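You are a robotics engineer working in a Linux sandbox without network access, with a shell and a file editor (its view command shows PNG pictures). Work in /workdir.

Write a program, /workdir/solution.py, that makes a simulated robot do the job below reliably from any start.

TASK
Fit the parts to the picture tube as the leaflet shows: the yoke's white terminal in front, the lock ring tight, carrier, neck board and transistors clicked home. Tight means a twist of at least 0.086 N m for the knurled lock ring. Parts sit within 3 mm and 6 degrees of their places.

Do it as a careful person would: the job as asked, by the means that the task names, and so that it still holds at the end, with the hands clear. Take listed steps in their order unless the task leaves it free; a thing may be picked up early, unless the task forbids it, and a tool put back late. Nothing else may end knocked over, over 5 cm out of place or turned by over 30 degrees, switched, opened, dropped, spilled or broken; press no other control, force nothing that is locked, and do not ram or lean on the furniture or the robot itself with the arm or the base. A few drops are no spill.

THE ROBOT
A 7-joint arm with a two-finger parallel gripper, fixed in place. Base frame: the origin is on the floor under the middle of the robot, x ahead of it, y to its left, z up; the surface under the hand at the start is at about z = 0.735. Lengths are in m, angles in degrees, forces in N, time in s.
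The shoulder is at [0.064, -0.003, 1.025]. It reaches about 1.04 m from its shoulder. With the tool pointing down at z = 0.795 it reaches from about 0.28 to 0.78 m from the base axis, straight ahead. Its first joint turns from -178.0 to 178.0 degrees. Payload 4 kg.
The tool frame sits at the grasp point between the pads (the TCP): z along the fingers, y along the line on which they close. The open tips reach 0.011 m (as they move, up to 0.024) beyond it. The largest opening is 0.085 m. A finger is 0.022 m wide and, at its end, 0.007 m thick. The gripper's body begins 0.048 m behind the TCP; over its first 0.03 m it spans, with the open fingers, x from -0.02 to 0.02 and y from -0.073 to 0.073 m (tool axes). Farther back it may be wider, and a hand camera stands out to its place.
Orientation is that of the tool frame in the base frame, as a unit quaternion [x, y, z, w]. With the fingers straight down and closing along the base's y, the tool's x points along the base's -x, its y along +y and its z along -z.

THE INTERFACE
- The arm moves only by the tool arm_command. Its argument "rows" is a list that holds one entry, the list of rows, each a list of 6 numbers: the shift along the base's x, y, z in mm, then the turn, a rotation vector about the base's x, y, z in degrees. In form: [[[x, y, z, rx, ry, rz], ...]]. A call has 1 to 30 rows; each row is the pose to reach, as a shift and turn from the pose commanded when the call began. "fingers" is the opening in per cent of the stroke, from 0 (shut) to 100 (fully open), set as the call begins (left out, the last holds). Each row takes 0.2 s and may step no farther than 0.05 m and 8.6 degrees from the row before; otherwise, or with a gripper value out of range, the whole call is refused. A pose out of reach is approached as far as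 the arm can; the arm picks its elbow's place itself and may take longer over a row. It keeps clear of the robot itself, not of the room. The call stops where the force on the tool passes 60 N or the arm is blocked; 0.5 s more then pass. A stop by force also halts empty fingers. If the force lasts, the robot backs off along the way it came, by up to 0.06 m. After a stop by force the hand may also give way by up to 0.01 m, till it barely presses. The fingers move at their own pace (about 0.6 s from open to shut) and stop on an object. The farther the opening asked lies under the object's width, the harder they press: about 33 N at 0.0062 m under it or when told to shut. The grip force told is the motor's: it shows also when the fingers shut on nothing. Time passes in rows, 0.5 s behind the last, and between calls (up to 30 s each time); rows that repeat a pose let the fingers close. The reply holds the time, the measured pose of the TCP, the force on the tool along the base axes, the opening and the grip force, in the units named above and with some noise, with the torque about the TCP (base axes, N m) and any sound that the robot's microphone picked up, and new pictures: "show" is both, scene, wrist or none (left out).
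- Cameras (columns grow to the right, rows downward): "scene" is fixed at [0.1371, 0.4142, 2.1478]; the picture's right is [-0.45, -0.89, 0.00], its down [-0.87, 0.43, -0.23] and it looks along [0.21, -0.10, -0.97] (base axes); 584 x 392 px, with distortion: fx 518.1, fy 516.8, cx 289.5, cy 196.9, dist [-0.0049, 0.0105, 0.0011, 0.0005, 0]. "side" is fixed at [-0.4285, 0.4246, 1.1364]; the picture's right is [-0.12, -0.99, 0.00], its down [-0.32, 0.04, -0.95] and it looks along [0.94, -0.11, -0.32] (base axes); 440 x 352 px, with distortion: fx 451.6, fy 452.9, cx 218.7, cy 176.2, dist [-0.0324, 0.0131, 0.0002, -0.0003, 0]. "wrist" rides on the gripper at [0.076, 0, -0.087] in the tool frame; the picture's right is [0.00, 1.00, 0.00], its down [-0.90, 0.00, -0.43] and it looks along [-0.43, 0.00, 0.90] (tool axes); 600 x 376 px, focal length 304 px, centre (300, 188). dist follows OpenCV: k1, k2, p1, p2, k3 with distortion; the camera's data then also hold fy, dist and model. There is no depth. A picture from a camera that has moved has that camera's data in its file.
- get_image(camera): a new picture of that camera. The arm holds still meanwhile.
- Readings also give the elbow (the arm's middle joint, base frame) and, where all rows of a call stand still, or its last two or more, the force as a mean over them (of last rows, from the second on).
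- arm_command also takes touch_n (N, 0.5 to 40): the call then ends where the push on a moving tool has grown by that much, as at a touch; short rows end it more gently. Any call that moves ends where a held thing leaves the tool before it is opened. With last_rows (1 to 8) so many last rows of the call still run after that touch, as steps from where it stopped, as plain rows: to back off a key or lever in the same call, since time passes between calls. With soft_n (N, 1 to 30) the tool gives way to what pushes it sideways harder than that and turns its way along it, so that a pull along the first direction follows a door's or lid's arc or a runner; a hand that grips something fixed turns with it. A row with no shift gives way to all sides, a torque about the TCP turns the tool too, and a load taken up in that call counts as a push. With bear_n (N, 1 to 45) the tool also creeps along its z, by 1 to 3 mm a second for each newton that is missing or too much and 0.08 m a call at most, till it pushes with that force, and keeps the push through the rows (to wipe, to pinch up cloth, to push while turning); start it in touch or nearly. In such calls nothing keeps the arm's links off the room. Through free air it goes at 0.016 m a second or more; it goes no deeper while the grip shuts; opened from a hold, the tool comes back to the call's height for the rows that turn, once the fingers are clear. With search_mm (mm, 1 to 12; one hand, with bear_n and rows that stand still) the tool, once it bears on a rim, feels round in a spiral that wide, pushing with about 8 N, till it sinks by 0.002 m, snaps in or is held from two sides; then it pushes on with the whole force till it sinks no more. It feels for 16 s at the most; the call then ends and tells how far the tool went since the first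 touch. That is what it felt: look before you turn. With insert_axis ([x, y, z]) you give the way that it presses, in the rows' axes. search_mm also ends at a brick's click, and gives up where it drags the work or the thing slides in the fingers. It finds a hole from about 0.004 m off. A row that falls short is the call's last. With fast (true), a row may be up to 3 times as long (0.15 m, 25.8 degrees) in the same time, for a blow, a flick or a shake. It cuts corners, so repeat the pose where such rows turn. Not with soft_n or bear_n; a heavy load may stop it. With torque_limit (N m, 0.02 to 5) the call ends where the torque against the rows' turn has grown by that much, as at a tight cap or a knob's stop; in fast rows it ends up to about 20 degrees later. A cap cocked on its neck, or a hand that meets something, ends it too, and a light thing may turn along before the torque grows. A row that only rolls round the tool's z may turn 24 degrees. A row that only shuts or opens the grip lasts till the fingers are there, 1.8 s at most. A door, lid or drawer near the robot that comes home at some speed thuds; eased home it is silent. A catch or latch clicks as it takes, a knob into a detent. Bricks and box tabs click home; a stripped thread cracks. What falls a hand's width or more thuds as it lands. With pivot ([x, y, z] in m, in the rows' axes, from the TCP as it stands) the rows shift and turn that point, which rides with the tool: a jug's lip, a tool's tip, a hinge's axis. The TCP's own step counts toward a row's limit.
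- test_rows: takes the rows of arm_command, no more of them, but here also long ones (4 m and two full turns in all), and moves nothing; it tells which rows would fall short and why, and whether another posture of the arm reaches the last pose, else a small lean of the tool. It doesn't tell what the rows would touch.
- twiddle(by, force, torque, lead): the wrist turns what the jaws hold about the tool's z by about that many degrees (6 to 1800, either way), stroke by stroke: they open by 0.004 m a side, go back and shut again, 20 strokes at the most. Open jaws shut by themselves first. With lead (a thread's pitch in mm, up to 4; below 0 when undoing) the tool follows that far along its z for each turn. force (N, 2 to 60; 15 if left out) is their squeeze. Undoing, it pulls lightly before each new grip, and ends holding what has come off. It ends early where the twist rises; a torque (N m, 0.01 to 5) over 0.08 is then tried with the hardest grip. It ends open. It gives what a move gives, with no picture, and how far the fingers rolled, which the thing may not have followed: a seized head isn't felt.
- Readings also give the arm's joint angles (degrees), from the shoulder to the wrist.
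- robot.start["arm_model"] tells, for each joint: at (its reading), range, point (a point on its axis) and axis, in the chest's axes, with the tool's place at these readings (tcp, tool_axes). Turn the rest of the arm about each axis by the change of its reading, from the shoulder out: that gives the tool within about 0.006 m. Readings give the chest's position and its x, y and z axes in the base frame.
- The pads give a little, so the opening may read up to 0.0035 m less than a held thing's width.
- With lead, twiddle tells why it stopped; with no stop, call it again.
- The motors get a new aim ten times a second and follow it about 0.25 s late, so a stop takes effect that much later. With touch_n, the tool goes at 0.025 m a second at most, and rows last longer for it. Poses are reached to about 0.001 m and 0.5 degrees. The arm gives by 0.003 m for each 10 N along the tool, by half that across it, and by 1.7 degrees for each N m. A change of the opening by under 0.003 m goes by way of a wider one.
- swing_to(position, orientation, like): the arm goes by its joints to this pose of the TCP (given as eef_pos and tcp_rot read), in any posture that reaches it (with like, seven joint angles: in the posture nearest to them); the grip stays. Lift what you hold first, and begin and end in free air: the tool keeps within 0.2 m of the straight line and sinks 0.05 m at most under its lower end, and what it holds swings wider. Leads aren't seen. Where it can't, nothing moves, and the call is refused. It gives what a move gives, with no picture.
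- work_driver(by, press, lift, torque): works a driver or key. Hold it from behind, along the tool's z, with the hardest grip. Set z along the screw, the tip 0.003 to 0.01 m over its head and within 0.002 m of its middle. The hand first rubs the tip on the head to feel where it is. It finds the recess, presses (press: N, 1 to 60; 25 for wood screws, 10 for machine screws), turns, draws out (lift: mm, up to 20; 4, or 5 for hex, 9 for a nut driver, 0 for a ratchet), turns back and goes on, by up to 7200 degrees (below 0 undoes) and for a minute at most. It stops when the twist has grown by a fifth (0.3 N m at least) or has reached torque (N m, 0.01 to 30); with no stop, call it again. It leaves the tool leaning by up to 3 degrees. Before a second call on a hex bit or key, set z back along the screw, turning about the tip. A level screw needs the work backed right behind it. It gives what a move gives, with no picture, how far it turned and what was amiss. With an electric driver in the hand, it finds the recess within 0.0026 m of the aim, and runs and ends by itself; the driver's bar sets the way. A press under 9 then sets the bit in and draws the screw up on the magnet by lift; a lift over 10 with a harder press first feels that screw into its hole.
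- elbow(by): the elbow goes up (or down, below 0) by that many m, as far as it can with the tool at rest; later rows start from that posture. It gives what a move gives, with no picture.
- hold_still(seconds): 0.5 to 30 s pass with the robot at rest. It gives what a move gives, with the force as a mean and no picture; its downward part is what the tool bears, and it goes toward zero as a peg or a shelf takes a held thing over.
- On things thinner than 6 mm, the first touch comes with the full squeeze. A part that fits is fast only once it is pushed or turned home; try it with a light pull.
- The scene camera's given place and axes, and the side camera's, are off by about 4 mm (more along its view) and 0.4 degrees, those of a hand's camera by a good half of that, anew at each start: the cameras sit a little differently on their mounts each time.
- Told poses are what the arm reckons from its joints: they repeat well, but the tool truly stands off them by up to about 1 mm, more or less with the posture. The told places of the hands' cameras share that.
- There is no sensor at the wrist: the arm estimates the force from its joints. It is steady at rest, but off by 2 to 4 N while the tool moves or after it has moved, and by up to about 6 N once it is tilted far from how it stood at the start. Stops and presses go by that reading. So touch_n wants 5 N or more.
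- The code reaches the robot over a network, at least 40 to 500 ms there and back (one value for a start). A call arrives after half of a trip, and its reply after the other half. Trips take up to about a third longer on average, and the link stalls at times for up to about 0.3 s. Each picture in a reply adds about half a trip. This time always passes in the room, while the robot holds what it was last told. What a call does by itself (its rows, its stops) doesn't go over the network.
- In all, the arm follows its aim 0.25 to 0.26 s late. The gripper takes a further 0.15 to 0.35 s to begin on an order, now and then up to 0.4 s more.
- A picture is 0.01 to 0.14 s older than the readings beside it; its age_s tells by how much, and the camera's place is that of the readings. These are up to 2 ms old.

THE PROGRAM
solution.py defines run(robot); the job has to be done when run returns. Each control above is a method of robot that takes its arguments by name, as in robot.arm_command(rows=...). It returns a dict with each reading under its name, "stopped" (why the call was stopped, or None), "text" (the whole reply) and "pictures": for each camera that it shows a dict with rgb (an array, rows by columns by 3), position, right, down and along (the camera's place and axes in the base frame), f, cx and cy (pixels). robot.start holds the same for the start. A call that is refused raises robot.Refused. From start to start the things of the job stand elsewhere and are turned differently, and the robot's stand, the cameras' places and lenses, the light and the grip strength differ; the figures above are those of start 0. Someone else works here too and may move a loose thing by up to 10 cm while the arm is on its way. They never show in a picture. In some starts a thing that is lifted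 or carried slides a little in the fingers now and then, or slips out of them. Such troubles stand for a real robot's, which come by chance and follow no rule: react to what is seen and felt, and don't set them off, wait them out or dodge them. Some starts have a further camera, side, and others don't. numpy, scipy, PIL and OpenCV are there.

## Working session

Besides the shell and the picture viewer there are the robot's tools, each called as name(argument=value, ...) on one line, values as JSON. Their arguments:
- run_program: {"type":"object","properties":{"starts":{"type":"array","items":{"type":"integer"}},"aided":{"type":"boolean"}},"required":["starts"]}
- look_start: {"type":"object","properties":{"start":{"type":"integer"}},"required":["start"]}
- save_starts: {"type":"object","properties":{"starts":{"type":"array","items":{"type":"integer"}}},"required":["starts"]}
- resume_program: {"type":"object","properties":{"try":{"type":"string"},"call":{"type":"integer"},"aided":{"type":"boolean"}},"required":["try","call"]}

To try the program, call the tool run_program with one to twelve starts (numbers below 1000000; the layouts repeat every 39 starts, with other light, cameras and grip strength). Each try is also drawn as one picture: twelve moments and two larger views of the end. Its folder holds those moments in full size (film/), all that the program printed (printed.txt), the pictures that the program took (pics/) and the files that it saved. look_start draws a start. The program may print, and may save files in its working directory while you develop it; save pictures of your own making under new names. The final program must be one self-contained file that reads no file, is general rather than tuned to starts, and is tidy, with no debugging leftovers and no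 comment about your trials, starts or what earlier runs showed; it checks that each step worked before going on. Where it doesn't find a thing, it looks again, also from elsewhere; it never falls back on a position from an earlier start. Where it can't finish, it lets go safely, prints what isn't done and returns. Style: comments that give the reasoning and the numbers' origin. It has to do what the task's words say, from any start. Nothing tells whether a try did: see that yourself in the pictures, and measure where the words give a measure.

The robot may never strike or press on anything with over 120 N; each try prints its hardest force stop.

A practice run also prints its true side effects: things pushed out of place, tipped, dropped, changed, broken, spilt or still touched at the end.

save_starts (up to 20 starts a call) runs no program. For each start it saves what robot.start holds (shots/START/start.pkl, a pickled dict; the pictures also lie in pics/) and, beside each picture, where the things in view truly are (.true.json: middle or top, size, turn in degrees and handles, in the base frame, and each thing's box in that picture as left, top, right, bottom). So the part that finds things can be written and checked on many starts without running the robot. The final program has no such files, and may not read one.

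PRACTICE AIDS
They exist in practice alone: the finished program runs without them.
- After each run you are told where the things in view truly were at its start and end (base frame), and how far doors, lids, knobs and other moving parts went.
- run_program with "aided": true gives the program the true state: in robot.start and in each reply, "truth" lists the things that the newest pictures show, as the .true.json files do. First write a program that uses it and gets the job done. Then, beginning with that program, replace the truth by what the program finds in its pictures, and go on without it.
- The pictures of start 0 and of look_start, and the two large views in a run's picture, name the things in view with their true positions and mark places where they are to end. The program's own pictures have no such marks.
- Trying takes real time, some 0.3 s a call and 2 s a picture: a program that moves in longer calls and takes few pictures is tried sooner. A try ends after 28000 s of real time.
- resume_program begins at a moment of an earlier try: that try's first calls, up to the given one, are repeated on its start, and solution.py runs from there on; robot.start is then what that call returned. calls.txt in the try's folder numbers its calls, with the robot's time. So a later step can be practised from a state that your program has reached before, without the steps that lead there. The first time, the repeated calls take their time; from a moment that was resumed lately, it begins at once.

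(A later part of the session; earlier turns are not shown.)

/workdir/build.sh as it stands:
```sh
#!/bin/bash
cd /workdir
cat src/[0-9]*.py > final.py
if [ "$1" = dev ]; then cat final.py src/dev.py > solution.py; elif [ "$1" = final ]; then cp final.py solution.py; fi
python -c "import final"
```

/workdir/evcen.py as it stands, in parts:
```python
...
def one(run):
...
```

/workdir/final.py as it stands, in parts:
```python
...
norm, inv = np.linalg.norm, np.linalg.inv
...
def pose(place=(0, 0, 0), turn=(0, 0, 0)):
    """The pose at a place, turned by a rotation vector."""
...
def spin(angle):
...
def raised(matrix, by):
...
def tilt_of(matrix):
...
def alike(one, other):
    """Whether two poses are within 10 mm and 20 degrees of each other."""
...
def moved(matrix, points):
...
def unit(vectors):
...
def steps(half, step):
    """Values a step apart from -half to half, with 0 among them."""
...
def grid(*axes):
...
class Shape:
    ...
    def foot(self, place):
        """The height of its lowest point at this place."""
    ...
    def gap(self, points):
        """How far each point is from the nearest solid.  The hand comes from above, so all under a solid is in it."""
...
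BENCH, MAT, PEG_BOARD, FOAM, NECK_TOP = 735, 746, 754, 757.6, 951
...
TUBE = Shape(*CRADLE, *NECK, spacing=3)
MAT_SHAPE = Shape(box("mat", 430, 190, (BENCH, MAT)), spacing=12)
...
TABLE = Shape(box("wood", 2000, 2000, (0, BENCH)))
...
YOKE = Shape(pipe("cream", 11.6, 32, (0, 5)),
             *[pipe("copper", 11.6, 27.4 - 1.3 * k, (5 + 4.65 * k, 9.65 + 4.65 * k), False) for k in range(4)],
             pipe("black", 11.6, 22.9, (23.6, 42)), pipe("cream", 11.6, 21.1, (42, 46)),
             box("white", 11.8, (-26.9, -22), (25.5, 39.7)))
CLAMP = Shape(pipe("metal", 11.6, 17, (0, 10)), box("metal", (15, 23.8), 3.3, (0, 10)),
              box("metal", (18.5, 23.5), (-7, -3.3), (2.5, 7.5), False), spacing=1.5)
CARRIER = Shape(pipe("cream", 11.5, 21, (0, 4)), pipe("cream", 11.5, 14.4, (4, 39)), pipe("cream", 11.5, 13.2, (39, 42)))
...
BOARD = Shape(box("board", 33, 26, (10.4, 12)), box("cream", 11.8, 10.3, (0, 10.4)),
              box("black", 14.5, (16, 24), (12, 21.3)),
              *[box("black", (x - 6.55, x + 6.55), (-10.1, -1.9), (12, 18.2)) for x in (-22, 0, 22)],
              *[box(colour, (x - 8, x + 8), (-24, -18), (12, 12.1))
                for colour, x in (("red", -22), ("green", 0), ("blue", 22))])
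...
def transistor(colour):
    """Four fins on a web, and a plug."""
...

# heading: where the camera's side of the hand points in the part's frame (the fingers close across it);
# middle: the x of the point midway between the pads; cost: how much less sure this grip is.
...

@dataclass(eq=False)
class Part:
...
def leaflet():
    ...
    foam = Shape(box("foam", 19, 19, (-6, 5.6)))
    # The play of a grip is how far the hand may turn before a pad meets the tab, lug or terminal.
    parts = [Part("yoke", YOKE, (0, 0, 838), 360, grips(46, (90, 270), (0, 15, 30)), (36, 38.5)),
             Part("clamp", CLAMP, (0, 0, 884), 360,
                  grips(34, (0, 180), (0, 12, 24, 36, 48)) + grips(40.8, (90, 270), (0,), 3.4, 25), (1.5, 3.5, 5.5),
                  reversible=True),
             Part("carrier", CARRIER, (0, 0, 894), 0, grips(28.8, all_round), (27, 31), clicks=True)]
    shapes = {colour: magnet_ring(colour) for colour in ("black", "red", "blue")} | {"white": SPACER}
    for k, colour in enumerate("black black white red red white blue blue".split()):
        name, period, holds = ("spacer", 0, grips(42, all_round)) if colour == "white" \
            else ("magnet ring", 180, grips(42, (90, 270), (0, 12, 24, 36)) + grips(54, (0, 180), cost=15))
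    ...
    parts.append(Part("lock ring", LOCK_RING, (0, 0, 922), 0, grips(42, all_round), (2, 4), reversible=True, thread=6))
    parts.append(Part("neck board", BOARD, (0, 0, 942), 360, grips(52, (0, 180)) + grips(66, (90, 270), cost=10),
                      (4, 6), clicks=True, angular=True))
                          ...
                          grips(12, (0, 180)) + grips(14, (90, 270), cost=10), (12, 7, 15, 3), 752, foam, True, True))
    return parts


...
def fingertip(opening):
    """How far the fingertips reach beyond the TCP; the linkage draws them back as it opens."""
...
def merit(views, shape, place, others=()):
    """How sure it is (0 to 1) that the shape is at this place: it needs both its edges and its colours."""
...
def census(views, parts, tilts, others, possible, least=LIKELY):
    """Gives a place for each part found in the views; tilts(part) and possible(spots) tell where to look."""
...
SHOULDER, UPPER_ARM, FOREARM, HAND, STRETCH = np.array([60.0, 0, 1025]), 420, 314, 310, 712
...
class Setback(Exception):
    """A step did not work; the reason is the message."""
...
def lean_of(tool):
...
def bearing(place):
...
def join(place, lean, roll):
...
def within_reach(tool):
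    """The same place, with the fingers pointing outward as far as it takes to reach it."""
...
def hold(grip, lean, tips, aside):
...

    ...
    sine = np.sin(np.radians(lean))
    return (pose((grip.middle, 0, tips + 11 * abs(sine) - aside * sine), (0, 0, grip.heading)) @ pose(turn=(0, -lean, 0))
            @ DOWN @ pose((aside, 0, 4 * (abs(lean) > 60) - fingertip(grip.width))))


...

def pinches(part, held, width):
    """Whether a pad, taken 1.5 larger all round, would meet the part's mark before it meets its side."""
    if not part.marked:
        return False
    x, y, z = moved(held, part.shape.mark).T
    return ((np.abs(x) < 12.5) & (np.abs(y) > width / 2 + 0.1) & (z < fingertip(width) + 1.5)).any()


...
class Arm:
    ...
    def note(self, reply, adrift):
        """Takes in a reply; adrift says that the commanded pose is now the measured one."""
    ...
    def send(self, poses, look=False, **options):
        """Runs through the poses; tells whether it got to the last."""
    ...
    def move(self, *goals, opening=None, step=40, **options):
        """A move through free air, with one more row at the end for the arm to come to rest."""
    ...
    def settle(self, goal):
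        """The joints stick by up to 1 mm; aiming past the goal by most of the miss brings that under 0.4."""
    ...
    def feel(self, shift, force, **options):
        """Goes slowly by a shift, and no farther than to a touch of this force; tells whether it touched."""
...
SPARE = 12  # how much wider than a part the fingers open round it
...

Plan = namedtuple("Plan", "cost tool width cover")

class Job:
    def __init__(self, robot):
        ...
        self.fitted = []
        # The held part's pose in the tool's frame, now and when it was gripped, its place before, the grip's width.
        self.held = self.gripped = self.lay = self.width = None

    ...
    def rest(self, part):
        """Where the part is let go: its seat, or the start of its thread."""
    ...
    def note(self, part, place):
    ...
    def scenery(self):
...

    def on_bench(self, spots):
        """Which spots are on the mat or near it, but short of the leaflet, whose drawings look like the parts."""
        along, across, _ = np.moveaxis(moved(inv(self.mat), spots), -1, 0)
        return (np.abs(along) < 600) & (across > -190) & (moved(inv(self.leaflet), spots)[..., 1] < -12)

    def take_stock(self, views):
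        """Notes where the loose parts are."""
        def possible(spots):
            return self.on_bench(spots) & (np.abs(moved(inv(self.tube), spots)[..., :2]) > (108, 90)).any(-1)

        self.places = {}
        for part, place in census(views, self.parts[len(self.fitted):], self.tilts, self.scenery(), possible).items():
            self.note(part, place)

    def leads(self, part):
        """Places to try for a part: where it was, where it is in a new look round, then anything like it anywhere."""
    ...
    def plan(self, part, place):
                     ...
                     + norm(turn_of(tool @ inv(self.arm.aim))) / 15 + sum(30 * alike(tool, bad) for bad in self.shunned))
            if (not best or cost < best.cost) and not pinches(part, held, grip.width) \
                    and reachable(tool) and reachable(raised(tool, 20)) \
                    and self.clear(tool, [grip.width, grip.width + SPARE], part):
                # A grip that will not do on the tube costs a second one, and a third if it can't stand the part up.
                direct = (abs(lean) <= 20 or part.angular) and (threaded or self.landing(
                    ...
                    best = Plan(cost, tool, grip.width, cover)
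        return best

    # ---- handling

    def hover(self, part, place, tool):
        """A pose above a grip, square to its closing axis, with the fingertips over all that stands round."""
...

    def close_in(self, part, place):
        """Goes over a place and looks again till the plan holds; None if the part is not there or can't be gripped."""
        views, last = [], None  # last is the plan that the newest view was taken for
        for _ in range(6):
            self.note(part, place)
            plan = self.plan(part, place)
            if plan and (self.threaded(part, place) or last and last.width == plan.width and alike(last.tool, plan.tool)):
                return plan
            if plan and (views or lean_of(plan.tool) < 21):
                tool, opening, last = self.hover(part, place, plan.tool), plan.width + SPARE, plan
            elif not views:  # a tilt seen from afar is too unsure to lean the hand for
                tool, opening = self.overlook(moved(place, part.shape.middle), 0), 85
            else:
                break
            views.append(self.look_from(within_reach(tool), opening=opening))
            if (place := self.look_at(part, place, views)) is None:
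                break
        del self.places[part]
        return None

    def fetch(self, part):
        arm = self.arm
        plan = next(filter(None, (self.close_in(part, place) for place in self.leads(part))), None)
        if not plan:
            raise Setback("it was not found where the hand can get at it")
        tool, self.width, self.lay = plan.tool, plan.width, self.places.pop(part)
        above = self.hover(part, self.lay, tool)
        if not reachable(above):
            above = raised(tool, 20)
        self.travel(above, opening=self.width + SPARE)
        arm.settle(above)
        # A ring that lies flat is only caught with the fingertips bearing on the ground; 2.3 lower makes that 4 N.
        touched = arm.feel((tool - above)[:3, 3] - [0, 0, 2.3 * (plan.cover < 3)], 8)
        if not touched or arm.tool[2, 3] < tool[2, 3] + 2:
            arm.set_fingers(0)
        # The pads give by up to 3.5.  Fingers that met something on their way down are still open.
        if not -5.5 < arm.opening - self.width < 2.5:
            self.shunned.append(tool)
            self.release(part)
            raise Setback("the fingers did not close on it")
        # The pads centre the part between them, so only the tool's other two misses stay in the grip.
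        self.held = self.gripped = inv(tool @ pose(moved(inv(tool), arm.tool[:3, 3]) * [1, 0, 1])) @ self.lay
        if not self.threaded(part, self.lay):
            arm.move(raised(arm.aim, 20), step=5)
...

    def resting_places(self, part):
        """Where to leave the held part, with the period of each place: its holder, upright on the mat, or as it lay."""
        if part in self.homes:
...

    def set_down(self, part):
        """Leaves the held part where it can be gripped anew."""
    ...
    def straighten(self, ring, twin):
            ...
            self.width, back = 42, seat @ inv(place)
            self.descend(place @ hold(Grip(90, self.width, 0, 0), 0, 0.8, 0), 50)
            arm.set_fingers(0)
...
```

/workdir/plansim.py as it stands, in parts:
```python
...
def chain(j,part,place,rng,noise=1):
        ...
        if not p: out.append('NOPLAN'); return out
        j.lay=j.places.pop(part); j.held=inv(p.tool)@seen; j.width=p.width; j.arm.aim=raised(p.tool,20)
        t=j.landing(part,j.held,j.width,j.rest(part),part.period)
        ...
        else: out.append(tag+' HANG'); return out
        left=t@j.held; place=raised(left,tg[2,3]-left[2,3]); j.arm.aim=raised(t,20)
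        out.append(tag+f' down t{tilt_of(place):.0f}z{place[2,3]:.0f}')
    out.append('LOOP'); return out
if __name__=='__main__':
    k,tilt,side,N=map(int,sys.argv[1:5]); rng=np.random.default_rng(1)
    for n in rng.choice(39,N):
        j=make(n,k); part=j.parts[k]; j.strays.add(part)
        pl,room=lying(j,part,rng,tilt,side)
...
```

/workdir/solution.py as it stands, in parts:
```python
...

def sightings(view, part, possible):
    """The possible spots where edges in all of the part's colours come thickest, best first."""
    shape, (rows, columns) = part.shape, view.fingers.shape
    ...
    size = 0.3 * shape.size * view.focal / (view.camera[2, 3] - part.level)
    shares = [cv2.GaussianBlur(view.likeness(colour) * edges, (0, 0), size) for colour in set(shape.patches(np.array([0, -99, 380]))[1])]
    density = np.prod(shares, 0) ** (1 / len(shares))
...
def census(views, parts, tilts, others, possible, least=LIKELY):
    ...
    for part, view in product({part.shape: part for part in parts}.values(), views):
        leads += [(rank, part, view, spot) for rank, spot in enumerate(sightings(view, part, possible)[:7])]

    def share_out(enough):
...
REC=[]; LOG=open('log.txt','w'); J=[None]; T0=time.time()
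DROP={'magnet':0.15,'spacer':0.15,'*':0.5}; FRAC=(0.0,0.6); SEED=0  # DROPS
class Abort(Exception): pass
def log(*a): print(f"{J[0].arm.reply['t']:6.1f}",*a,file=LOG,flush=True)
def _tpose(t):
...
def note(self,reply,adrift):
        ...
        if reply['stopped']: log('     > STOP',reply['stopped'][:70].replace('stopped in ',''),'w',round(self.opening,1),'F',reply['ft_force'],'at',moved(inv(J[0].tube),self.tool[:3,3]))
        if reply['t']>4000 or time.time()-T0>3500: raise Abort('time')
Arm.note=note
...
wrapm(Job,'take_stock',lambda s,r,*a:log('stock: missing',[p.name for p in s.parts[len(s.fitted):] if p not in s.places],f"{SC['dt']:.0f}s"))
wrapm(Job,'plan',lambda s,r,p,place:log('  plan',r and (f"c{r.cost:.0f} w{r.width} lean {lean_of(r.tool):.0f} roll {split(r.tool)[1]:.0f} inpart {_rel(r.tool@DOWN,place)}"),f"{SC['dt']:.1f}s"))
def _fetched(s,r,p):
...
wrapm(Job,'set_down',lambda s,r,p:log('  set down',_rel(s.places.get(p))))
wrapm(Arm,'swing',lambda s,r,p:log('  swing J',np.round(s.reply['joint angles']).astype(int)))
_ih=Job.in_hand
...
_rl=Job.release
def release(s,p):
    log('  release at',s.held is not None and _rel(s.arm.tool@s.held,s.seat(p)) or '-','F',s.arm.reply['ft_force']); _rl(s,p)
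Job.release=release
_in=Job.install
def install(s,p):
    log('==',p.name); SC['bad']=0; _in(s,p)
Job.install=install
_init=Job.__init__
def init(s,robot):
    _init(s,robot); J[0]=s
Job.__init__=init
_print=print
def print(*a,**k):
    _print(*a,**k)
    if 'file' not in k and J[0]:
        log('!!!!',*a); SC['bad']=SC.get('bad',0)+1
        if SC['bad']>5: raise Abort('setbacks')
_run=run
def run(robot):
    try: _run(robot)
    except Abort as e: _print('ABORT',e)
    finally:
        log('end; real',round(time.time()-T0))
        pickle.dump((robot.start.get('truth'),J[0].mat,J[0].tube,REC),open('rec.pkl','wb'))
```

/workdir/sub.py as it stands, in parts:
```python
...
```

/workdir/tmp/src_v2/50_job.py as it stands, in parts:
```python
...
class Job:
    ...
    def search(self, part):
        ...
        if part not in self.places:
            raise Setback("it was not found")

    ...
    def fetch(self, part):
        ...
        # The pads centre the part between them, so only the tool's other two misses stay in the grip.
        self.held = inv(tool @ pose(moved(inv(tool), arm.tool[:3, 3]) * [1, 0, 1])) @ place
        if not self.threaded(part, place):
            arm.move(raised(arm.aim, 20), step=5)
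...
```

View /workdir/tmp/o.png

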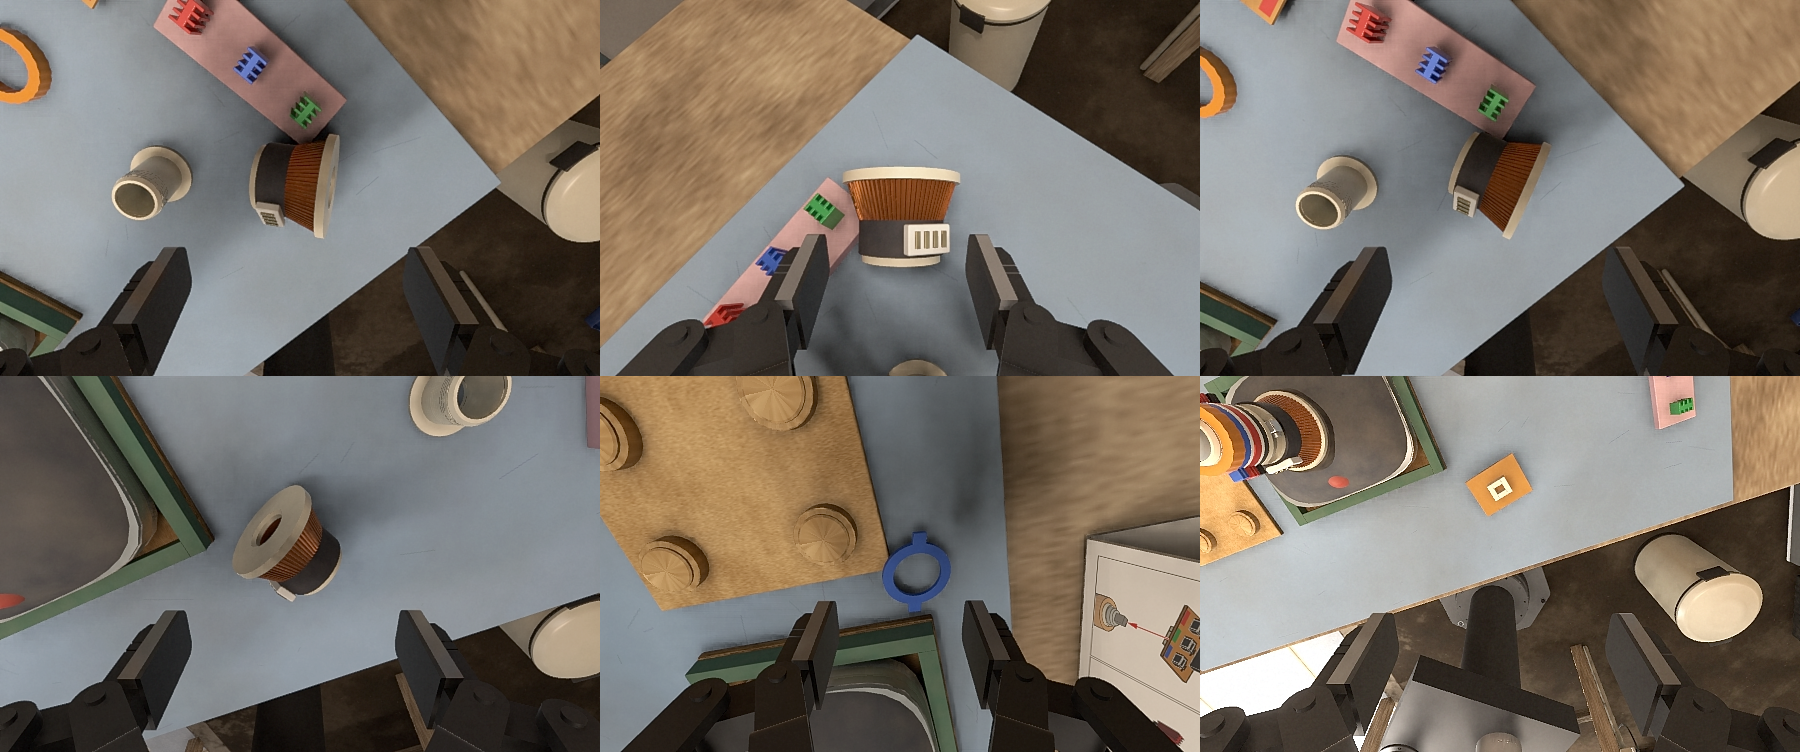

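```bash
cd /workdir; cp -r src src_bak_0630; cat > tmp/e.py <<'E'
from sub import *
between('M','# heading: where the camera','@dataclass','''# heading: where the camera's side of the hand points in the frame (the fingers close across it); frame: the part's
# own, unless the pads are off its axis or come from its underside; cost: how much less sure this grip is.
Grip = namedtuple("Grip", "heading width frame cost")
ROUGH = 30  # the cost of a grip that is only good for righting a fallen part


def grips(width, headings, play=(0,), frame=pose(), cost=0):
    return [Grip(heading + side * off, width, frame, cost + off / 4)
            for heading in headings for off in play for side in ({1, -1} if off else {1})]


def from_below(shape, width, headings):
    return grips(width, headings, frame=pose((0, 0, shape.high[2]), (180, 0, 0)), cost=ROUGH)


''')
between('M','    # The play of a grip','    shapes = {','''    # The play of a grip is how far the hand may turn before a pad meets the tab, lug or terminal.
    # A yoke on its side may have its terminal under a pad, and is then up to 52 wide.
    holds = grips(46, (90, 270), (0, 15, 30)) + grips(51, all_round, cost=ROUGH) + from_below(YOKE, 64, all_round[::2])
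    parts = [Part("yoke", YOKE, (0, 0, 838), 360, holds, (36, 38.5))]
    holds = grips(34, (0, 180), (0, 12, 24, 36, 48)) + grips(40.8, (90, 270), frame=pose((3.4, 0, 0)), cost=25)
    parts.append(Part("clamp", CLAMP, (0, 0, 884), 360, holds, (1.5, 3.5, 5.5), reversible=True))
    holds = grips(28.8, all_round) + from_below(CARRIER, 42, all_round[::2])
    parts.append(Part("carrier", CARRIER, (0, 0, 894), 0, holds, (27, 31), clicks=True))
''')
between('M','    parts.append(Part("neck board"','    return parts','''    holds = grips(52, (0, 180)) + grips(66, (90, 270), cost=10) + from_below(BOARD, 52, (0, 180)) + from_below(BOARD, 66, (90, 270))
    parts.append(Part("neck board", BOARD, (0, 0, 942), 360, holds, (4, 6), clicks=True, angular=True))
    for colour, x in (("red", -22), ("green", 0), ("blue", 22)):
        shape = transistor(colour)
        holds = grips(12, (0, 180)) + grips(14, (90, 270), cost=10) + from_below(shape, 12, (0, 180)) + from_below(shape, 14, (90, 270))
        parts.append(Part(f"{colour} transistor", shape, (x, -6, 954.5), 180, holds, (12, 7, 15, 3), 752, foam, True, True))
''')
sub('A','''    return (pose((grip.middle, 0, tips + 11 * abs(sine) - aside * sine), (0, 0, grip.heading)) @ pose(turn=(0, -lean, 0))
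''','''    return (grip.frame @ pose((0, 0, tips + 11 * abs(sine) - aside * sine), (0, 0, grip.heading)) @ pose(turn=(0, -lean, 0))
''')
sub('A','''def pinches(part, held, width):''','''def pinches(part, held, grip):''')
sub('A','''    if not part.marked:
        return False
    x, y, z = moved(held, part.shape.mark).T
    return ((np.abs(x) < 12.5) & (np.abs(y) > width / 2 + 0.1) & (z < fingertip(width) + 1.5)).any()''','''    if not part.marked or grip.cost >= ROUGH:
        return False
    x, y, z = moved(held, part.shape.mark).T
    return ((np.abs(x) < 12.5) & (np.abs(y) > grip.width / 2 + 0.1) & (z < fingertip(grip.width) + 1.5)).any()''')
sub('J','Plan = namedtuple("Plan", "cost tool width cover")','Plan = namedtuple("Plan", "cost tool width cover direct")')
sub('J','''        # The held part's pose in the tool's frame, now and when it was gripped, its place before, the grip's width.
        self.held = self.gripped = self.lay = self.width = None''','''        # The held part's pose in the tool's frame, now and when it was gripped, and the grip's width.
        self.held = self.gripped = self.width = None''')
sub('J','not pinches(part, held, grip.width)','not pinches(part, held, grip)')
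between('J','                # A grip that will not do on the tube','        return best\n','''                # A grip that will not do on the tube costs a second one.  The hand can undo 45 of the fingers'
                # slant to the part's axis as it sets the part down; the rest has to come about by toppling.
                slant = lean_of(inv(held))
                direct = (slant < 21 or part.angular) and (threaded or self.landing(
                    part, held, grip.width, self.rest(part), part.period) is not None)
                cost += 0 if direct else 40 + max(slant - 45, 0) * 1.2
                if not best or cost < best.cost:
                    best = Plan(cost, tool, grip.width, cover, direct)
''')
sub('J','''    # ---- handling

''','''    def drawbacks(self, part, spots):
        """How badly spots suit a loose part: it wants 80 of room all round and 50 of mat, 400 to 580 from the shoulder."""
        room = np.min([shape.gap(moved(inv(place), spots)) for shape, place, _ in self.obstacles(part)
                       if shape not in (MAT_SHAPE, TABLE)], 0)
        brink = (np.abs(moved(inv(self.mat), spots)) - MAT_SHAPE.high)[:, :2].max(1)
        far = np.abs(norm((spots - SHOULDER)[:, :2], axis=1) - 490)
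        return np.maximum([2 * (80 - room), 2 * (brink + 50), far - 90], 0).sum(0)

    def resting_places(self, part):
        """Where to leave the held part, best first, with the period of each place."""
        if part in self.homes:
            yield self.homes[part], part.period
        spots = moved(self.mat, grid(steps(380, 20), steps(140, 20), [MAT]))
        spots = spots[np.argsort(self.drawbacks(part, spots) + norm(spots - self.arm.aim[:3, 3], axis=1) / 20)]
        wrist = moved(inv(self.held), (0.1, 0, -HAND))

        def tipped(spot, turn, tilt):
            """The part on a spot, tipped so as to raise the wrist, which is this far round from the far side."""
            attitude = spin(bearing(spot) + turn) @ pose(turn=(0, -tilt, 0)) @ spin(-np.degrees(np.arctan2(*wrist[1::-1])))
            return pose(spot - [*moved(attitude, part.shape.middle)[:2], part.shape.foot(attitude)]) @ attitude

        if part.stands:  # failing upright, as near to it as the hand allows: let go there, it rights itself
            yield from ((pose(spot), 0) for spot in spots[:10])
            yield from ((tipped(spot, turn, tilt), 360)
                        for tilt, spot, turn in product(range(10, 140, 5), spots[:9:3], (180, 135, -135, 90, -90)))
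            return
        # It has to lie with its top to where a leaning hand can take it for the tube.
        for spot, turn in product(spots[:40:4], (70, -70, 0, 110, -110)):
            if (plan := self.plan(part, tipped(spot, turn, 90))) and plan.direct:
                yield from ((tipped(spot, turn, tilt), 360) for tilt in (90, 75, 105, 60, 120))

    # ---- handling

''')
between('J','''    def resting_places(self, part):
        """Where to leave the held part, with the period''','    def set_down','')
between('J','    def close_in','    def fetch','''    def close_in(self, part, place):
        """Goes over a place and looks again till the plan holds; None if the part is not there."""
        views, last = [], None  # last is the plan that the newest view was taken for
        for _ in range(6):
            self.note(part, place)
            plan = self.plan(part, place)
            if plan and (self.threaded(part, place) or last and last.width == plan.width and alike(last.tool, plan.tool)):
                return plan
            if plan and (views or lean_of(plan.tool) < 21):
                tool, opening, last = self.hover(part, place, plan.tool), plan.width + SPARE, plan
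            elif not views:  # a tilt seen from afar is too unsure to lean the hand for
                tool, opening = self.overlook(moved(place, part.shape.middle), 0), 85
            elif place[2, 3] < 800 and merit(views, part.shape, place, self.scenery()) > 0.35:
                self.drag(part, place)
                raise Setback("there is no room to grip it")
            else:
                break
            views.append(self.look_from(within_reach(tool), opening=opening))
            if (place := self.look_at(part, place, views)) is None:
                break
        del self.places[part]
        return None

    def drag(self, part, place):
        """Draws a part 40 toward the open, with the shut fingertips in its bore or bearing on it."""
        arm, middle = self.arm, moved(place, part.shape.middle)
        paths = [moved(spin(way), grid(np.arange(0, 41, 4), [0], [0])) for way in range(0, 360, 15)]
        path = min(paths, key=lambda path: self.drawbacks(part, (middle + path) * [1, 1, 0] + [0, 0, MAT]).sum())
        tools = [within_reach(join(middle, (0, 0, 0), roll)) @ pose((0, 0, -fingertip(0))) for roll in (0, 45, -45, 90, -90)]
        for rise, tool in product(range(0, 30, 3), tools):
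            if self.clear(raised(tool, rise), [0], part) and self.clear(raised(pose(path[-1]) @ tool, rise), [0], part):
                self.travel(raised(tool, 60), opening=0)
                arm.settle(raised(tool, 60))
                arm.feel((0, 0, BENCH - middle[2] - 60), 6)
                # The arm gives by 1.5 for a push of 5 N.
                arm.send([pose(shift - [0, 0, 1.5]) @ arm.aim for shift in path], touch_n=15)
                self.places[part] = pose((arm.tool - tool)[:3, 3] * [1, 1, 0]) @ place
                return arm.move(raised(arm.tool, 40), step=10)

''')
sub('J','''        tool, self.width, self.lay = plan.tool, plan.width, self.places.pop(part)
        above = self.hover(part, self.lay, tool)''','''        tool, self.width, place = plan.tool, plan.width, self.places.pop(part)
        above = self.hover(part, place, tool)''')
sub('J','''* [1, 0, 1])) @ self.lay
        if not self.threaded(part, self.lay):''','''* [1, 0, 1])) @ place
        if not self.threaded(part, place):''')
sub('J','Grip(90, self.width, 0, 0)','Grip(90, self.width, pose(), 0)')
sub('J','"it was not found where the hand can get at it"','"it was not found"')
between('J','    def on_bench','    def leads','''    def on_bench(self, spots):
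        """Which spots are on the mat or near it, off the tube and short of the leaflet, whose drawings look like parts."""
        along, across, _ = np.moveaxis(moved(inv(self.mat), spots), -1, 0)
        return (np.abs(along) < 600) & (across > -190) & (moved(inv(self.leaflet), spots)[..., 1] < -12) \\
            & (np.abs(moved(inv(self.tube), spots)[..., :2]) > TUBE.high[:2] + 5).any(-1)

    def take_stock(self, views):
        """Notes where the loose parts are."""
        self.places = {}
        for part, place in census(views, self.parts[len(self.fitted):], self.tilts, self.scenery(), self.on_bench).items():
            self.note(part, place)

''')
sub('plansim.py',"j.lay=j.places.pop(part); ","j.places.pop(part); ")
sub('plansim.py',"left=t@j.held; place=raised(left,tg[2,3]-left[2,3]); j.arm.aim=raised(t,20)\n        out.append(tag+f' down t{tilt_of(place):.0f}z{place[2,3]:.0f}')","""left=t@j.held; place=raised(left,tg[2,3]-left[2,3]); j.arm.aim=raised(t,20)
        out.append(tag+f' down t{tilt_of(place):.0f}z{place[2,3]:.0f}l{lean_of(t):.0f}')
        if tilt_of(place)>2:
            tt=tilt_of(place); lim={'yoke':55,'carrier':54,'clamp':73,'neck board':88}.get(part.name,76)
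            new=(0 if tt<lim else {'yoke':103,'carrier':99,'neck board':173}.get(part.name,90)) if part.stands else 90
            A=pose(turn=unit(np.cross([0,0,1],place[:3,2]))*(new-tt))@place; A[:3,3]=0; m=moved(place,part.shape.middle)
            place=pose([*(m-moved(A,part.shape.middle))[:2],MAT-part.shape.foot(A)])@A""")
E
./py tmp/e.py; ./build.sh dev; grep -n "self.lay\b" final.py; time ./py tmp/t62.py board yoke carrier transistor 52 60 | grep -v "i0c[0-9]* OK [0-9]s$" ; for a in "0 103 0" "0 103 40" "0 103 90" "0 180 0" "2 180 0" "12 173 0" "13 180 0" "15 90 90"; do echo "== $a"; ./py plansim.py $a 5; done
```

```text
27 13 neck board t30 [144.  92. 767.] r692 w52l23i20c14 OK 0s
36 2 neck board t6 [209.   3. 758.] r568 w52l1i5c16 OK 0s
54 27 neck board t0 [373.  37. 757.] r763 w52l20i20c14 OK 0s
52 27 blue magnet ring t0 [-420.   99.  747.] r814 NOPLAN 1s
60 5 blue magnet ring t34 [-144.  -44.  759.] r546 NOPLAN 4s
6 0 red gun transistor t90 [206.  -2. 752.] r582 w14l13i75c7 down t90z752l15 | w14l45i45c7 OK 2s
18 11 red gun transistor t180 [247. -26. 759.] r592 w14l59i120c7 down t105z758l15 | w14l45i45c7 OK 8s
28 13 red gun transistor t90 [289. -38. 752.] r640 NOPLAN 1s
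37 2 red gun transistor t90 [180. -26. 753.] r530 w12l46i45c9 OK 0s
46 20 red gun transistor t90 [274. -14. 752.] r577 w14l13i75c7 down t90z752l15 | w14l38i52c8 OK 4s
55 27 red gun transistor t90 [170. -26. 753.] r619 w12l13i75c8 down t90z753l15 | w12l45i45c9 OK 3s
63 5 red gun transistor t90 [184. -13. 753.] r572 w12l29i60c13 OK 0s
19 11 green gun transistor t116 [ 334. -100.  758.] r576 w12l56i60c9 OK 0s
29 13 green gun transistor t90 [295. -73. 752.] r615 w14l1i90c6 down t90z752l0 | w14l45i45c7 OK 2s
56 27 green gun transistor t90 [227.  25. 753.] r686 w12l45i45c9 OK 0s
64 5 green gun transistor t90 [517. 139. 742.] r856 w12l44i45c9 OK 0s
71 8 green gun transistor t90 [145. -69. 753.] r436 w12l30i60c9 OK 0s
== 0 103 0
18 r564 room44 w46l53i52c6 down t0z746l52 | w46l0i0c10 OK
19 r489 room44 w46l59i45c6 down t0z746l45 | w46l0i0c10 OK
29 r350 room96 w46l57i45c6 down t0z746l45 | w46l0i0c10 OK
37 r524 room88 w46l46i60c6 down t0z746l60 | w46l0i0c10 OK
1 r332 room95 w46l57i45c6 down t0z746l45 | w46l0i0c10 OK
== 0 103 40
18 r564 room44 w51l54i52c6 down t0z746l52 | w46l0i0c10 OK
19 r489 room44 w46l57i45c6 down t0z746l45 | w46l0i0c10 OK
29 r350 room96 w46l58i45c6 down t0z746l45 | w46l0i0c10 OK
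37 r524 room88 w46l51i60c6 down t0z746l60 | w46l0i0c10 OK
1 r332 room95 w46l58i45c6 down t0z746l45 | w46l0i0c10 OK
== 0 103 90
18 r564 room44 w51l46i60c6 down t0z746l60 | w46l0i0c10 OK
19 r489 room44 w51l57i45c6 down t0z746l45 | w46l0i0c10 OK
29 r350 room96 w51l58i45c6 down t0z746l45 | w46l0i0c10 OK
37 r524 room88 w51l46i60c6 down t0z746l60 | w46l0i0c10 OK
1 r332 room95 w51l58i45c6 down t0z746l45 | w46l0i0c10 OK
== 0 180 0
18 r575 room44 w64l60i120c6 down t60z774l60 | w51l48i60c6 down t0z746l60 | w46l0i0c10 OK
19 r447 room92 w64l60i120c6 down t60z774l60 | w51l52i52c6 down t0z746l52 | w46l0i0c10 OK
29 r377 room103 w64l59i120c6 down t60z774l60 | w46l52i52c6 down t0z746l52 | w46l0i0c10 OK
37 r746 room41 w64l60i120c6 down t60z774l60 | w51l47i60c6 down t0z746l60 | w46l0i0c10 OK
1 r343 room83 w64l59i120c6 down t60z774l60 | w46l58i45c6 down t0z746l45 | w46l0i0c10 OK
== 2 180 0
18 r506 room26 w42l61i120c8 down t65z765l55 | w29l43i60c8 down t0z746l60 | w29l0i0c15 OK
19 r498 room44 w42l55i128c6 down t70z766l58 | w29l50i52c6 down t0z746l52 | w29l0i0c15 OK
29 r393 room39 w42l59i120c8 down t70z766l50 | w29l53i45c7 down t0z746l45 | w29l0i0c15 OK
37 r505 room29 w42l59i120c8 down t65z765l55 | w29l48i52c6 down t0z746l52 | w29l0i0c15 OK
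1 r343 room105 w42l59i120c8 down t65z765l55 | w29l54i45c7 down t0z746l45 | w29l0i0c15 OK
== 12 173 0
18 r574 room115 w66l38i135c10 down t75z768l60 | w52l0i0c17 OK
19 r498 room44 w52l56i128c7 down t70z773l58 | w52l0i0c17 OK
29 r354 room96 w66l52i120c8 down t65z765l55 | w52l0i0c17 OK
37 r503 room120 w66l46i128c9 down t70z767l58 | w52l0i0c17 OK
1 r664 room106 w66l53i120c8 down t70z767l50 | w52l0i0c17 OK
== 13 180 0
18 r506 room26 w14l60i120c7 down t105z758l15 | w14l46i45c7 OK
19 r498 room44 w14l61i120c7 down t105z758l15 | w14l45i45c7 OK
29 r393 room39 w12l59i120c7 down t105z759l15 | w12l44i45c9 OK
37 r737 room107 w14l61i120c7 down t105z758l15 | w14l48i45c7 OK
1 r574 room36 w12l60i120c7 down t105z759l15 | w12l44i45c9 OK
== 15 90 90
18 r518 room26 w12l46i45c9 OK
19 r558 room113 w12l46i45c9 down t0z752l45 | w12l0i0c14 OK
29 r527 room115 w12l45i45c9 OK
37 r516 room32 w12l44i45c9 OK
1 r478 room121 w12l38i52c8 OK
real	0m22.232s
user	0m41.382s
sys	0m0.305s
```

```bash
cd /workdir; cat > tmp/e.py <<'E'
from sub import *
sub('V','''def sightings(view, part, possible):
    """The possible spots where edges in all of the part's colours come thickest, best first."""''','''def sightings(view, part, colours, possible):
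    """The possible spots of the part's size where edges in all of these colours come thickest, best first."""''')
sub('V','''for colour in set(shape.patches(np.array([0, -99, 380]))[1])]''','''for colour in colours]''')
sub('V','''        leads += [(rank, part, view, spot) for rank, spot in enumerate(sightings(view, part, possible)[:7])]
''','''        eyes = [(0, -99, 380)] + [(0, -99, -380)] * (180 in tilts(part))
        for colours in {frozenset(part.shape.patches(np.array(eye))[1]) for eye in eyes}:
            leads += [(rank, part, view, spot) for rank, spot in enumerate(sightings(view, part, colours, possible)[:7])]
''')
sub('D','''def release(s,p):
    log('  release at',''','''def release(s,p):
    log('  release w',round(s.arm.opening,1),'at',''')
sub('D','''def install(s,p):
    log('==',p.name); SC['bad']=0; _in(s,p)
''','''def install(s,p):
    log('==',p.name); SC['bad']=0
    rng=np.random.default_rng(int(s.robot.start['pictures']['wrist']['rgb'].sum())+SEED+len(s.fitted))
    for k in range(next((n for name,n in EXER if name==p.name),0)+1 if EXER else 0):
        SC['bad']=0; t0=time.time()
        for attempt in range(5):
            try:
                if s.held is not None and s.arm.opening<s.width-7: s.held=None; s.release(p)
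                if s.held is None: s.fetch(p)
                if SC['plan'].direct: break
                s.deliver(p)
            except Setback as e:
                log('!!!!',p.name,e); s.strays.add(p)
                if 'not found' in str(e) and attempt: break
        ok=s.held is not None
        if k: log('#### RESULT',p.name,ok,'attempts',attempt+1,f'{time.time()-t0:.0f}s'); _print('RESULT',p.name,ok,attempt+1)
        if not ok:
            s.parts.remove(p); return
        if k==dict(EXER)[p.name]: break
        x=(-1 if p.holder and not p.clicks else 1)*rng.uniform(130,330); y=rng.uniform(-110,40)
        tool=within_reach(join(moved(s.tube,(x,y,rng.uniform(860,960))),spin(rng.uniform(0,360))[:3,0]*rng.uniform(0,45),rng.uniform(-60,60)))
        if reachable(tool): s.travel(tool)
        else: s.travel(s.over(x,y,1030))
        s.arm.set_fingers(s.width+15); s.held=None; s.strays.add(p); s.arm.move(raised(s.arm.aim,20)); log('  DROPPED at',_rel(s.arm.tool))
    if EXER and p.name not in FIT:
        if s.held is not None: s.set_down(p)
        s.parts.remove(p); s.parts.append(p); return
    _in(s,p)
''')
sub('D',"    _init(s,robot); J[0]=s\n","""    _init(s,robot); J[0]=s
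    if EXER:
        first=[next(p for p in s.parts if p.name==name) for name,_ in EXER]; s.parts=first+[p for p in s.parts if p not in first]; SC['todo']=first
""")
sub('D',"    try: _run(robot)\n","""    try:
        if EXER:
            job=Job(robot); job.begin()
            for p in SC['todo']:
                try: job.install(p)
                except Setback as e: _print('STOP',e); break
            job.leave()
        else: _run(robot)
""")
sub('D',"SEED=0  # DROPS\n","SEED=0  # DROPS\nEXER=[]; FIT=[]\n")
sub('D',"wrapm(Job,'plan',lambda s,r,p,place:log(","wrapm(Job,'plan',lambda s,r,p,place:sys._getframe(2).f_code.co_name=='close_in' and (SC.update(plan=r) or True) and log(")
sub('D','''f"c{r.cost:.0f} w{r.width} lean''','''f"{'' if r.direct else 'INDIRECT '}c{r.cost:.0f} w{r.width} lean''')
sub('D',"wrapm(Arm,'swing'","wrapm(Job,'drag',lambda s,r,p,pl:log('  dragged',_rel(s.places.get(p))))\nwrapm(Arm,'swing'")
sub('D',"if SC['bad']>5: raise Abort('setbacks')","if SC['bad']>6 or 'not found' in str(a) and SC.get('nf')==str(a): raise Abort('setbacks')\n        SC['nf']=str(a)")
sub('D',"if reply['t']>4000 or time.time()-T0>3500","if reply['t']>6000 or time.time()-T0>3000")
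E
./py tmp/e.py; ./build.sh dev; sed -i "s/^EXER=\[\]; FIT=\[\]/EXER=[('yoke',3),('carrier',2),('neck board',2),('red transistor',1),('green transistor',1)]; FIT=['neck board','red transistor','green transistor']/" solution.py; grep -n "^EXER" solution.py; python -c "import solution"
```

```text
1662:EXER=[('yoke',3),('carrier',2),('neck board',2),('red transistor',1),('green transistor',1)]; FIT=['neck board','red transistor','green transistor']
```

run_program(starts=[118,119], aided=true)

```text
start 118: the program ran to its end; ended at 1442 s after 297 calls; force stops 0; side effects: crt yoke on the floor; picture: runs/033_start118/film.png
truly, at the start (base frame, m): picture tube middle [0.456, 0.322, 0.848], turned -45.0 degrees; deflection yoke middle [0.531, 0.135, 0.769], turned -80.0 degrees; yoke clamp middle [0.651, 0.219, 0.751], turned -132.0 degrees; black magnet ring middle [0.261, 0.565, 0.765], turned -45.0 degrees; black magnet ring middle [0.247, 0.452, 0.765], turned -45.0 degrees; white spacer ring middle [0.148, 0.551, 0.765], turned -45.0 degrees; red magnet ring middle [0.36, 0.467, 0.765], turned -45.0 degrees; red magnet ring middle [0.198, 0.501, 0.765], turned -45.0 degrees; white spacer ring middle [0.311, 0.516, 0.765], turned -45.0 degrees; blue magnet ring middle [0.297, 0.403, 0.765], turned -45.0 degrees; blue magnet ring middle [0.211, 0.614, 0.765], turned -45.0 degrees; ring carrier middle [0.604, 0.091, 0.767], turned -45.0 degrees; knurled lock ring middle [0.678, 0.165, 0.751], turned -45.0 degrees; neck board middle [0.747, 0.097, 0.757], turned -45.0 degrees; red gun transistor middle [0.693, 0.042, 0.765], turned -45.0 degrees; green gun transistor middle [0.639, -0.012, 0.765], turned -45.0 degrees
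truly, at the end (base frame, m): picture tube middle [0.456, 0.322, 0.848], turned -45.0 degrees; deflection yoke middle [1.218, -0.643, 0.026], turned 87.0 degrees; yoke clamp middle [0.651, 0.219, 0.751], turned -132.0 degrees; black magnet ring middle [0.261, 0.565, 0.765], turned -45.0 degrees; black magnet ring middle [0.247, 0.452, 0.765], turned -45.0 degrees; white spacer ring middle [0.148, 0.551, 0.765], turned -45.0 degrees; red magnet ring middle [0.36, 0.467, 0.765], turned -45.0 degrees; red magnet ring middle [0.198, 0.501, 0.765], turned -45.0 degrees; white spacer ring middle [0.311, 0.516, 0.765], turned -45.0 degrees; blue magnet ring middle [0.297, 0.403, 0.765], turned -45.0 degrees; blue magnet ring middle [0.211, 0.614, 0.765], turned -45.0 degrees; ring carrier middle [0.488, 0.072, 0.767], turned 3.0 degrees; knurled lock ring middle [0.678, 0.165, 0.751], turned -45.0 degrees; neck board middle [0.456, 0.322, 0.953], turned -45.0 degrees; red gun transistor middle [0.437, 0.333, 0.968], turned 134.0 degrees; green gun transistor middle [0.577, 0.115, 0.753], turned -40.0 degrees
RESULT yoke True 2
RESULT yoke False 2
RESULT carrier True 2
RESULT carrier True 2
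RESULT neck board True 1
RESULT neck board True 2
RESULT red transistor True 1
RESULT green transistor False 2

start 119: the program ran to its end; ended at 1505 s after 337 calls; force stops 0; side effects: none; picture: runs/033_start119/film.png
truly, at the start (base frame, m): picture tube middle [0.443, 0.345, 0.848], turned -45.0 degrees; deflection yoke middle [0.518, 0.157, 0.769], turned -80.0 degrees; yoke clamp middle [0.624, 0.292, 0.751], turned 48.0 degrees; black magnet ring middle [0.249, 0.588, 0.765], turned -45.0 degrees; black magnet ring middle [0.235, 0.475, 0.765], turned -45.0 degrees; white spacer ring middle [0.136, 0.574, 0.765], turned -45.0 degrees; red magnet ring middle [0.348, 0.489, 0.765], turned -45.0 degrees; red magnet ring middle [0.185, 0.525, 0.765], turned -45.0 degrees; white spacer ring middle [0.298, 0.539, 0.765], turned -45.0 degrees; blue magnet ring middle [0.284, 0.426, 0.765], turned -45.0 degrees; blue magnet ring middle [0.199, 0.638, 0.765], turned -45.0 degrees; ring carrier middle [0.59, 0.113, 0.767], turned -45.0 degrees; knurled lock ring middle [0.664, 0.203, 0.751], turned 1.0 degrees; neck board middle [0.733, 0.118, 0.757], turned -45.0 degrees; red gun transistor middle [0.679, 0.064, 0.765], turned -45.0 degrees; green gun transistor middle [0.625, 0.01, 0.765], turned -45.0 degrees
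truly, at the end (base frame, m): picture tube middle [0.443, 0.345, 0.848], turned -45.0 degrees; deflection yoke middle [0.531, 0.179, 0.769], turned -76.0 degrees; yoke clamp middle [0.624, 0.292, 0.751], turned 48.0 degrees; black magnet ring middle [0.249, 0.588, 0.765], turned -45.0 degrees; black magnet ring middle [0.235, 0.475, 0.765], turned -45.0 degrees; white spacer ring middle [0.136, 0.574, 0.765], turned -45.0 degrees; red magnet ring middle [0.348, 0.489, 0.765], turned -45.0 degrees; red magnet ring middle [0.185, 0.525, 0.765], turned -45.0 degrees; white spacer ring middle [0.298, 0.539, 0.765], turned -45.0 degrees; blue magnet ring middle [0.284, 0.426, 0.765], turned -45.0 degrees; blue magnet ring middle [0.199, 0.638, 0.765], turned -45.0 degrees; ring carrier middle [0.507, 0.057, 0.767], turned -51.0 degrees; knurled lock ring middle [0.665, 0.2, 0.751], turned -4.0 degrees; neck board middle [0.443, 0.345, 0.953], turned -45.0 degrees; red gun transistor middle [0.423, 0.357, 0.968], turned 137.0 degrees; green gun transistor middle [0.439, 0.34, 0.968], turned -42.0 degrees
RESULT yoke True 2
RESULT yoke True 2
RESULT yoke True 1
RESULT carrier True 1
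RESULT carrier True 2
RESULT neck board True 1
RESULT neck board True 1
RESULT red transistor True 3
RESULT green transistor True 1
```

```bash
cd /workdir; cat > lx.sh <<'E'
#!/bin/bash
# short log of an exercise
for d in "$@"; do echo "### $d"; grep -v "turn \|swing\|track\|lag" /workdir/runs/$d/log.txt | python -c "
import sys,re
last=None
for l in sys.stdin:
    l=re.sub(r'\s+',' ',l).strip().replace('truetilt','T').replace('[ ','[').replace('the force on the tool changed by as much as was ask','touch').replace('touch;','')
    if 'locate' in l or 'in_hand' in l or 'inspect' in l: l=re.sub(r' \[0\.[0-9, .]*\]','',l); l=re.sub(r' ERR\[[^\]]*\] y\S+','',l) if ' T 0' not in l else l
    l=re.sub(r'inpart \[[^\]]*\]','',l); l=re.sub(r'(\d)\.\d(?=[ \]s]|$)',r'\1',l)
    if 'plan' in l: k=re.sub(r'^\S+ |c\d+| \d+s','',l)[:18]
    if 'plan' in l and last==k: continue
    if 'plan' in l: last=k
    if 'DROPPED' in l or 'fetched' in l: last=None
    print(l[:130])
"; done
E
chmod +x lx.sh; ./lx.sh 033_start118 | awk '/== carrier/{s=1} /== neck/{s=0} !s' | tail -n +8
```

```text
83 DROPPED at [139 11 928] y56 t136
97 stock: missing [] 12s
97 plan c30 w46 lean 14 roll -50  y60 t15 0s
116 locate#12 1 10 [113 8 761] y-42 t27 0.54 T 27
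128 locate#13 2 6 [113 8 760] y-42 t27 0.57 T 27
152 > STOP row 6: the held thing left the tool; the commanded pose is w 0 F [-0.2, 0.9, -0] at [134 5 835]
152 !!!! yoke stopped in row 6: the held thing left the tool; the commanded pose is now the measured one
152 release w 0 at - F [-0.2, 0.9, -0]
175 stock: missing [] 17s
199 locate#17 1 10 [119 14 760. ] y-46 t24 0.57 T 24
210 locate#18 2 6 [119 14 759] y-46 t23 0.58 T 24
234 fetched w 44 J [20 44 4 84 -20 52 -19]
234 #### RESULT yoke True attempts 2 115s
243 > heard: thud, thud
245 DROPPED at [275 -107 974] y62 t138
265 stock: missing ['yoke'] 30s
302 !!!! yoke it was not found
343 stock: missing ['yoke'] 26s
376 !!!! yoke it was not found
376 #### RESULT yoke False attempts 2 435s
729 == neck board
729 plan c4 w52 lean 0 roll -53  y-0 t0 0s
735 locate#51 1 10 [364 45. 746] y-0 t0 0.77 ERR[-0. -1 0] y-0 T 0
749 fetched w 51 J [7 68 -3 36 3 75 -54]
758 DROPPED at [139. 11 928. ] y56 t135
772 stock: missing [] 14s
772 plan c2 w52 lean 0 roll 29  y0 t0 0s
790 locate#55 1 10 [178 -52 746] y92 t0 0.74 ERR[-0 -0 0] y0 T 0
801 fetched w 51 J [28 45 17 92 -16 46 43]
801 #### RESULT neck board True attempts 1 30s
808 > heard: thud
809 DROPPED at [275 -106 974. ] y62 t138
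831 stock: missing [] 25s
831 plan INDIRECT c215 w52 lean 57 roll 26  y-180 t128 2s
863 locate#59 1 10 [329 -141 770] y-112 t171 0.66 T 173
869 locate#60 2 6 [329 -141 770] y-112 t171 0.72 T 173
880 locate#61 1 10 [328 -142 767] y67 t172 0.71 T 173
880 locate#61 3 6 [329. -141 770] y-112 t172 0.62 T 173
909 fetched w 51 J [8 65 40 136 -138 92 164]
927 in_hand#62 True change [-1 -1 0] y-0 t1 T 68
935 release w 51 at [298 -205 -168] y-93 t69 F [-3.3, 1.7, 2]
938 set down [298 -205 773] y-93 t69
938 !!!! neck board it needs a new grip
938 plan c32 w52 lean 33 roll -135  y0 t37 0s
949 locate#63 1 10 [297 -220 746. ] y88 t1 0.67 ERR[-1 -1 0. ] y0 T 0
959 locate#64 2 6 [297 -219 746] y87 t0 0.72 ERR[-1 -1 0] y-0 T 0
959 plan c2 w52 lean 0 roll 49  y0 t0 0s
964 locate#65 1 10 [297 -219 746] y87 t0 0.72 ERR[-1 -1 0] y-0 T 0
964 locate#65 3 6 [297 -219 746] y87 t0 0.72 ERR[-1 -1 0] y-0 T 0
975 fetched w 51 J [-27 45 -34 103 35 44 18]
975 #### RESULT neck board True attempts 2 128s
985 in_hand#66 True change [0 -0 -0] y-0 t3 T 4
986 in_hand#67 True change y0 t0 T 1
994 > heard: snap
994 release w 51 at [-0 -0 0] y-0 t0 F [-2.0, 0.8, 6]
1002 inspect#68 True [-0. 0. 0.] y0 t0 ERR[-0. 0. 0.] y0 T 0
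1002 == red transistor
1002 plan c6 w12 lean 0 roll -48  y180 t0 0s
1007 locate#69 1 10 [364 -32. 752. ] y-180 t0 0.67 ERR[-0 -1 -0. ] y0 T 0
1019 fetched w 11 J [-5 59 -23 58 22 67 -61]
1026 > heard: thud
1027 DROPPED at [268 -3 942. ] y62 t174
1044 stock: missing [] 12s
1044 plan c58 w14 lean 43 roll 95  y-90 t45 0s
1061 locate#73 1 10 [272 -6 752. ] y62 t90 0.47 T 90
1070 locate#74 2 6 [272 -5 752] y62 t90 0.47 T 90
1070 plan c57 w14 lean 39 roll -82  y-90 t52 0s
1081 locate#75 1 10 [279 -11 737] y152 t34 0.31 T 90
1081 locate#75 3 6 [273. -5 752] y61 t91 0.33 T 90
1105 fetched w 13 J [-8 67 0 54 -36 80 -52]
1105 #### RESULT red transistor True attempts 1 68s
1115 in_hand#76 True change [-2 1 0] y1 t0 T 1
1117 in_hand#77 True change [0 -0 0. ] y0 t0 T 1
1125 > heard: snap
1125 > STOP row 11: touch w 13 F [-3.1, 1.9, 1] at [-23 -26. 986]
1126 release w 13 at [0 0 -0] y179 t0 F [-5.7, -0.4, 8]
1143 inspect#78 True [0. -0. -0.] y-0 t0 ERR[-0 -0 -0] y0 T 0
1143 == green transistor
1143 plan c6 w12 lean 0 roll 135  y0 t0 0s
1152 locate#79 1 10 [365 -106 751] y180 t0 0.59 ERR[-0 -1 -0] y-0 T 0
1166 fetched w 11 J [-9 51 -14 74 13 56 127]
1179 > heard: thud
1180 DROPPED at [199 -60 913] y4 t166
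1199 stock: missing [] 15s
1199 plan INDIRECT c111 w14 lean 46 roll 127  y90 t52 1s
1220 locate#83 1 10 [234 -73 730] y-169 t26 0.36 T 90
1231 locate#84 2 6 [218 -62 753. ] y-80 t90 0.24 T 90
1231 plan c50 w12 lean 45 roll 129  y-0 t45 0s
1252 locate#85 1 10 [226 -61. 738] y-174 t30 0.34 T 90
1252 locate#85 3 6 [218 -62 753] y-132 t89 0 T 90
1281 !!!! green transistor it was not found
1322 stock: missing [] 15s
1322 plan c66 w14 lean 33 roll 128  y-90 t52 0s
1343 locate#92 1 10 [233. -72 731] y-171 t24 0 T 90
1354 locate#93 2 6 [217 -62 753] y-40 t90 0.24 T 90
1354 plan c50 w12 lean 45 roll 129  y0 t45 0s
1378 locate#94 1 10 [226 -62 739] y-176 t29 0.29 T 90
1378 locate#94 3 6 [217 -62 752] y-73 t90 0 T 90
1408 !!!! green transistor it was not found
1408 #### RESULT green transistor False attempts 2 580s
1441 end; real 1806
```

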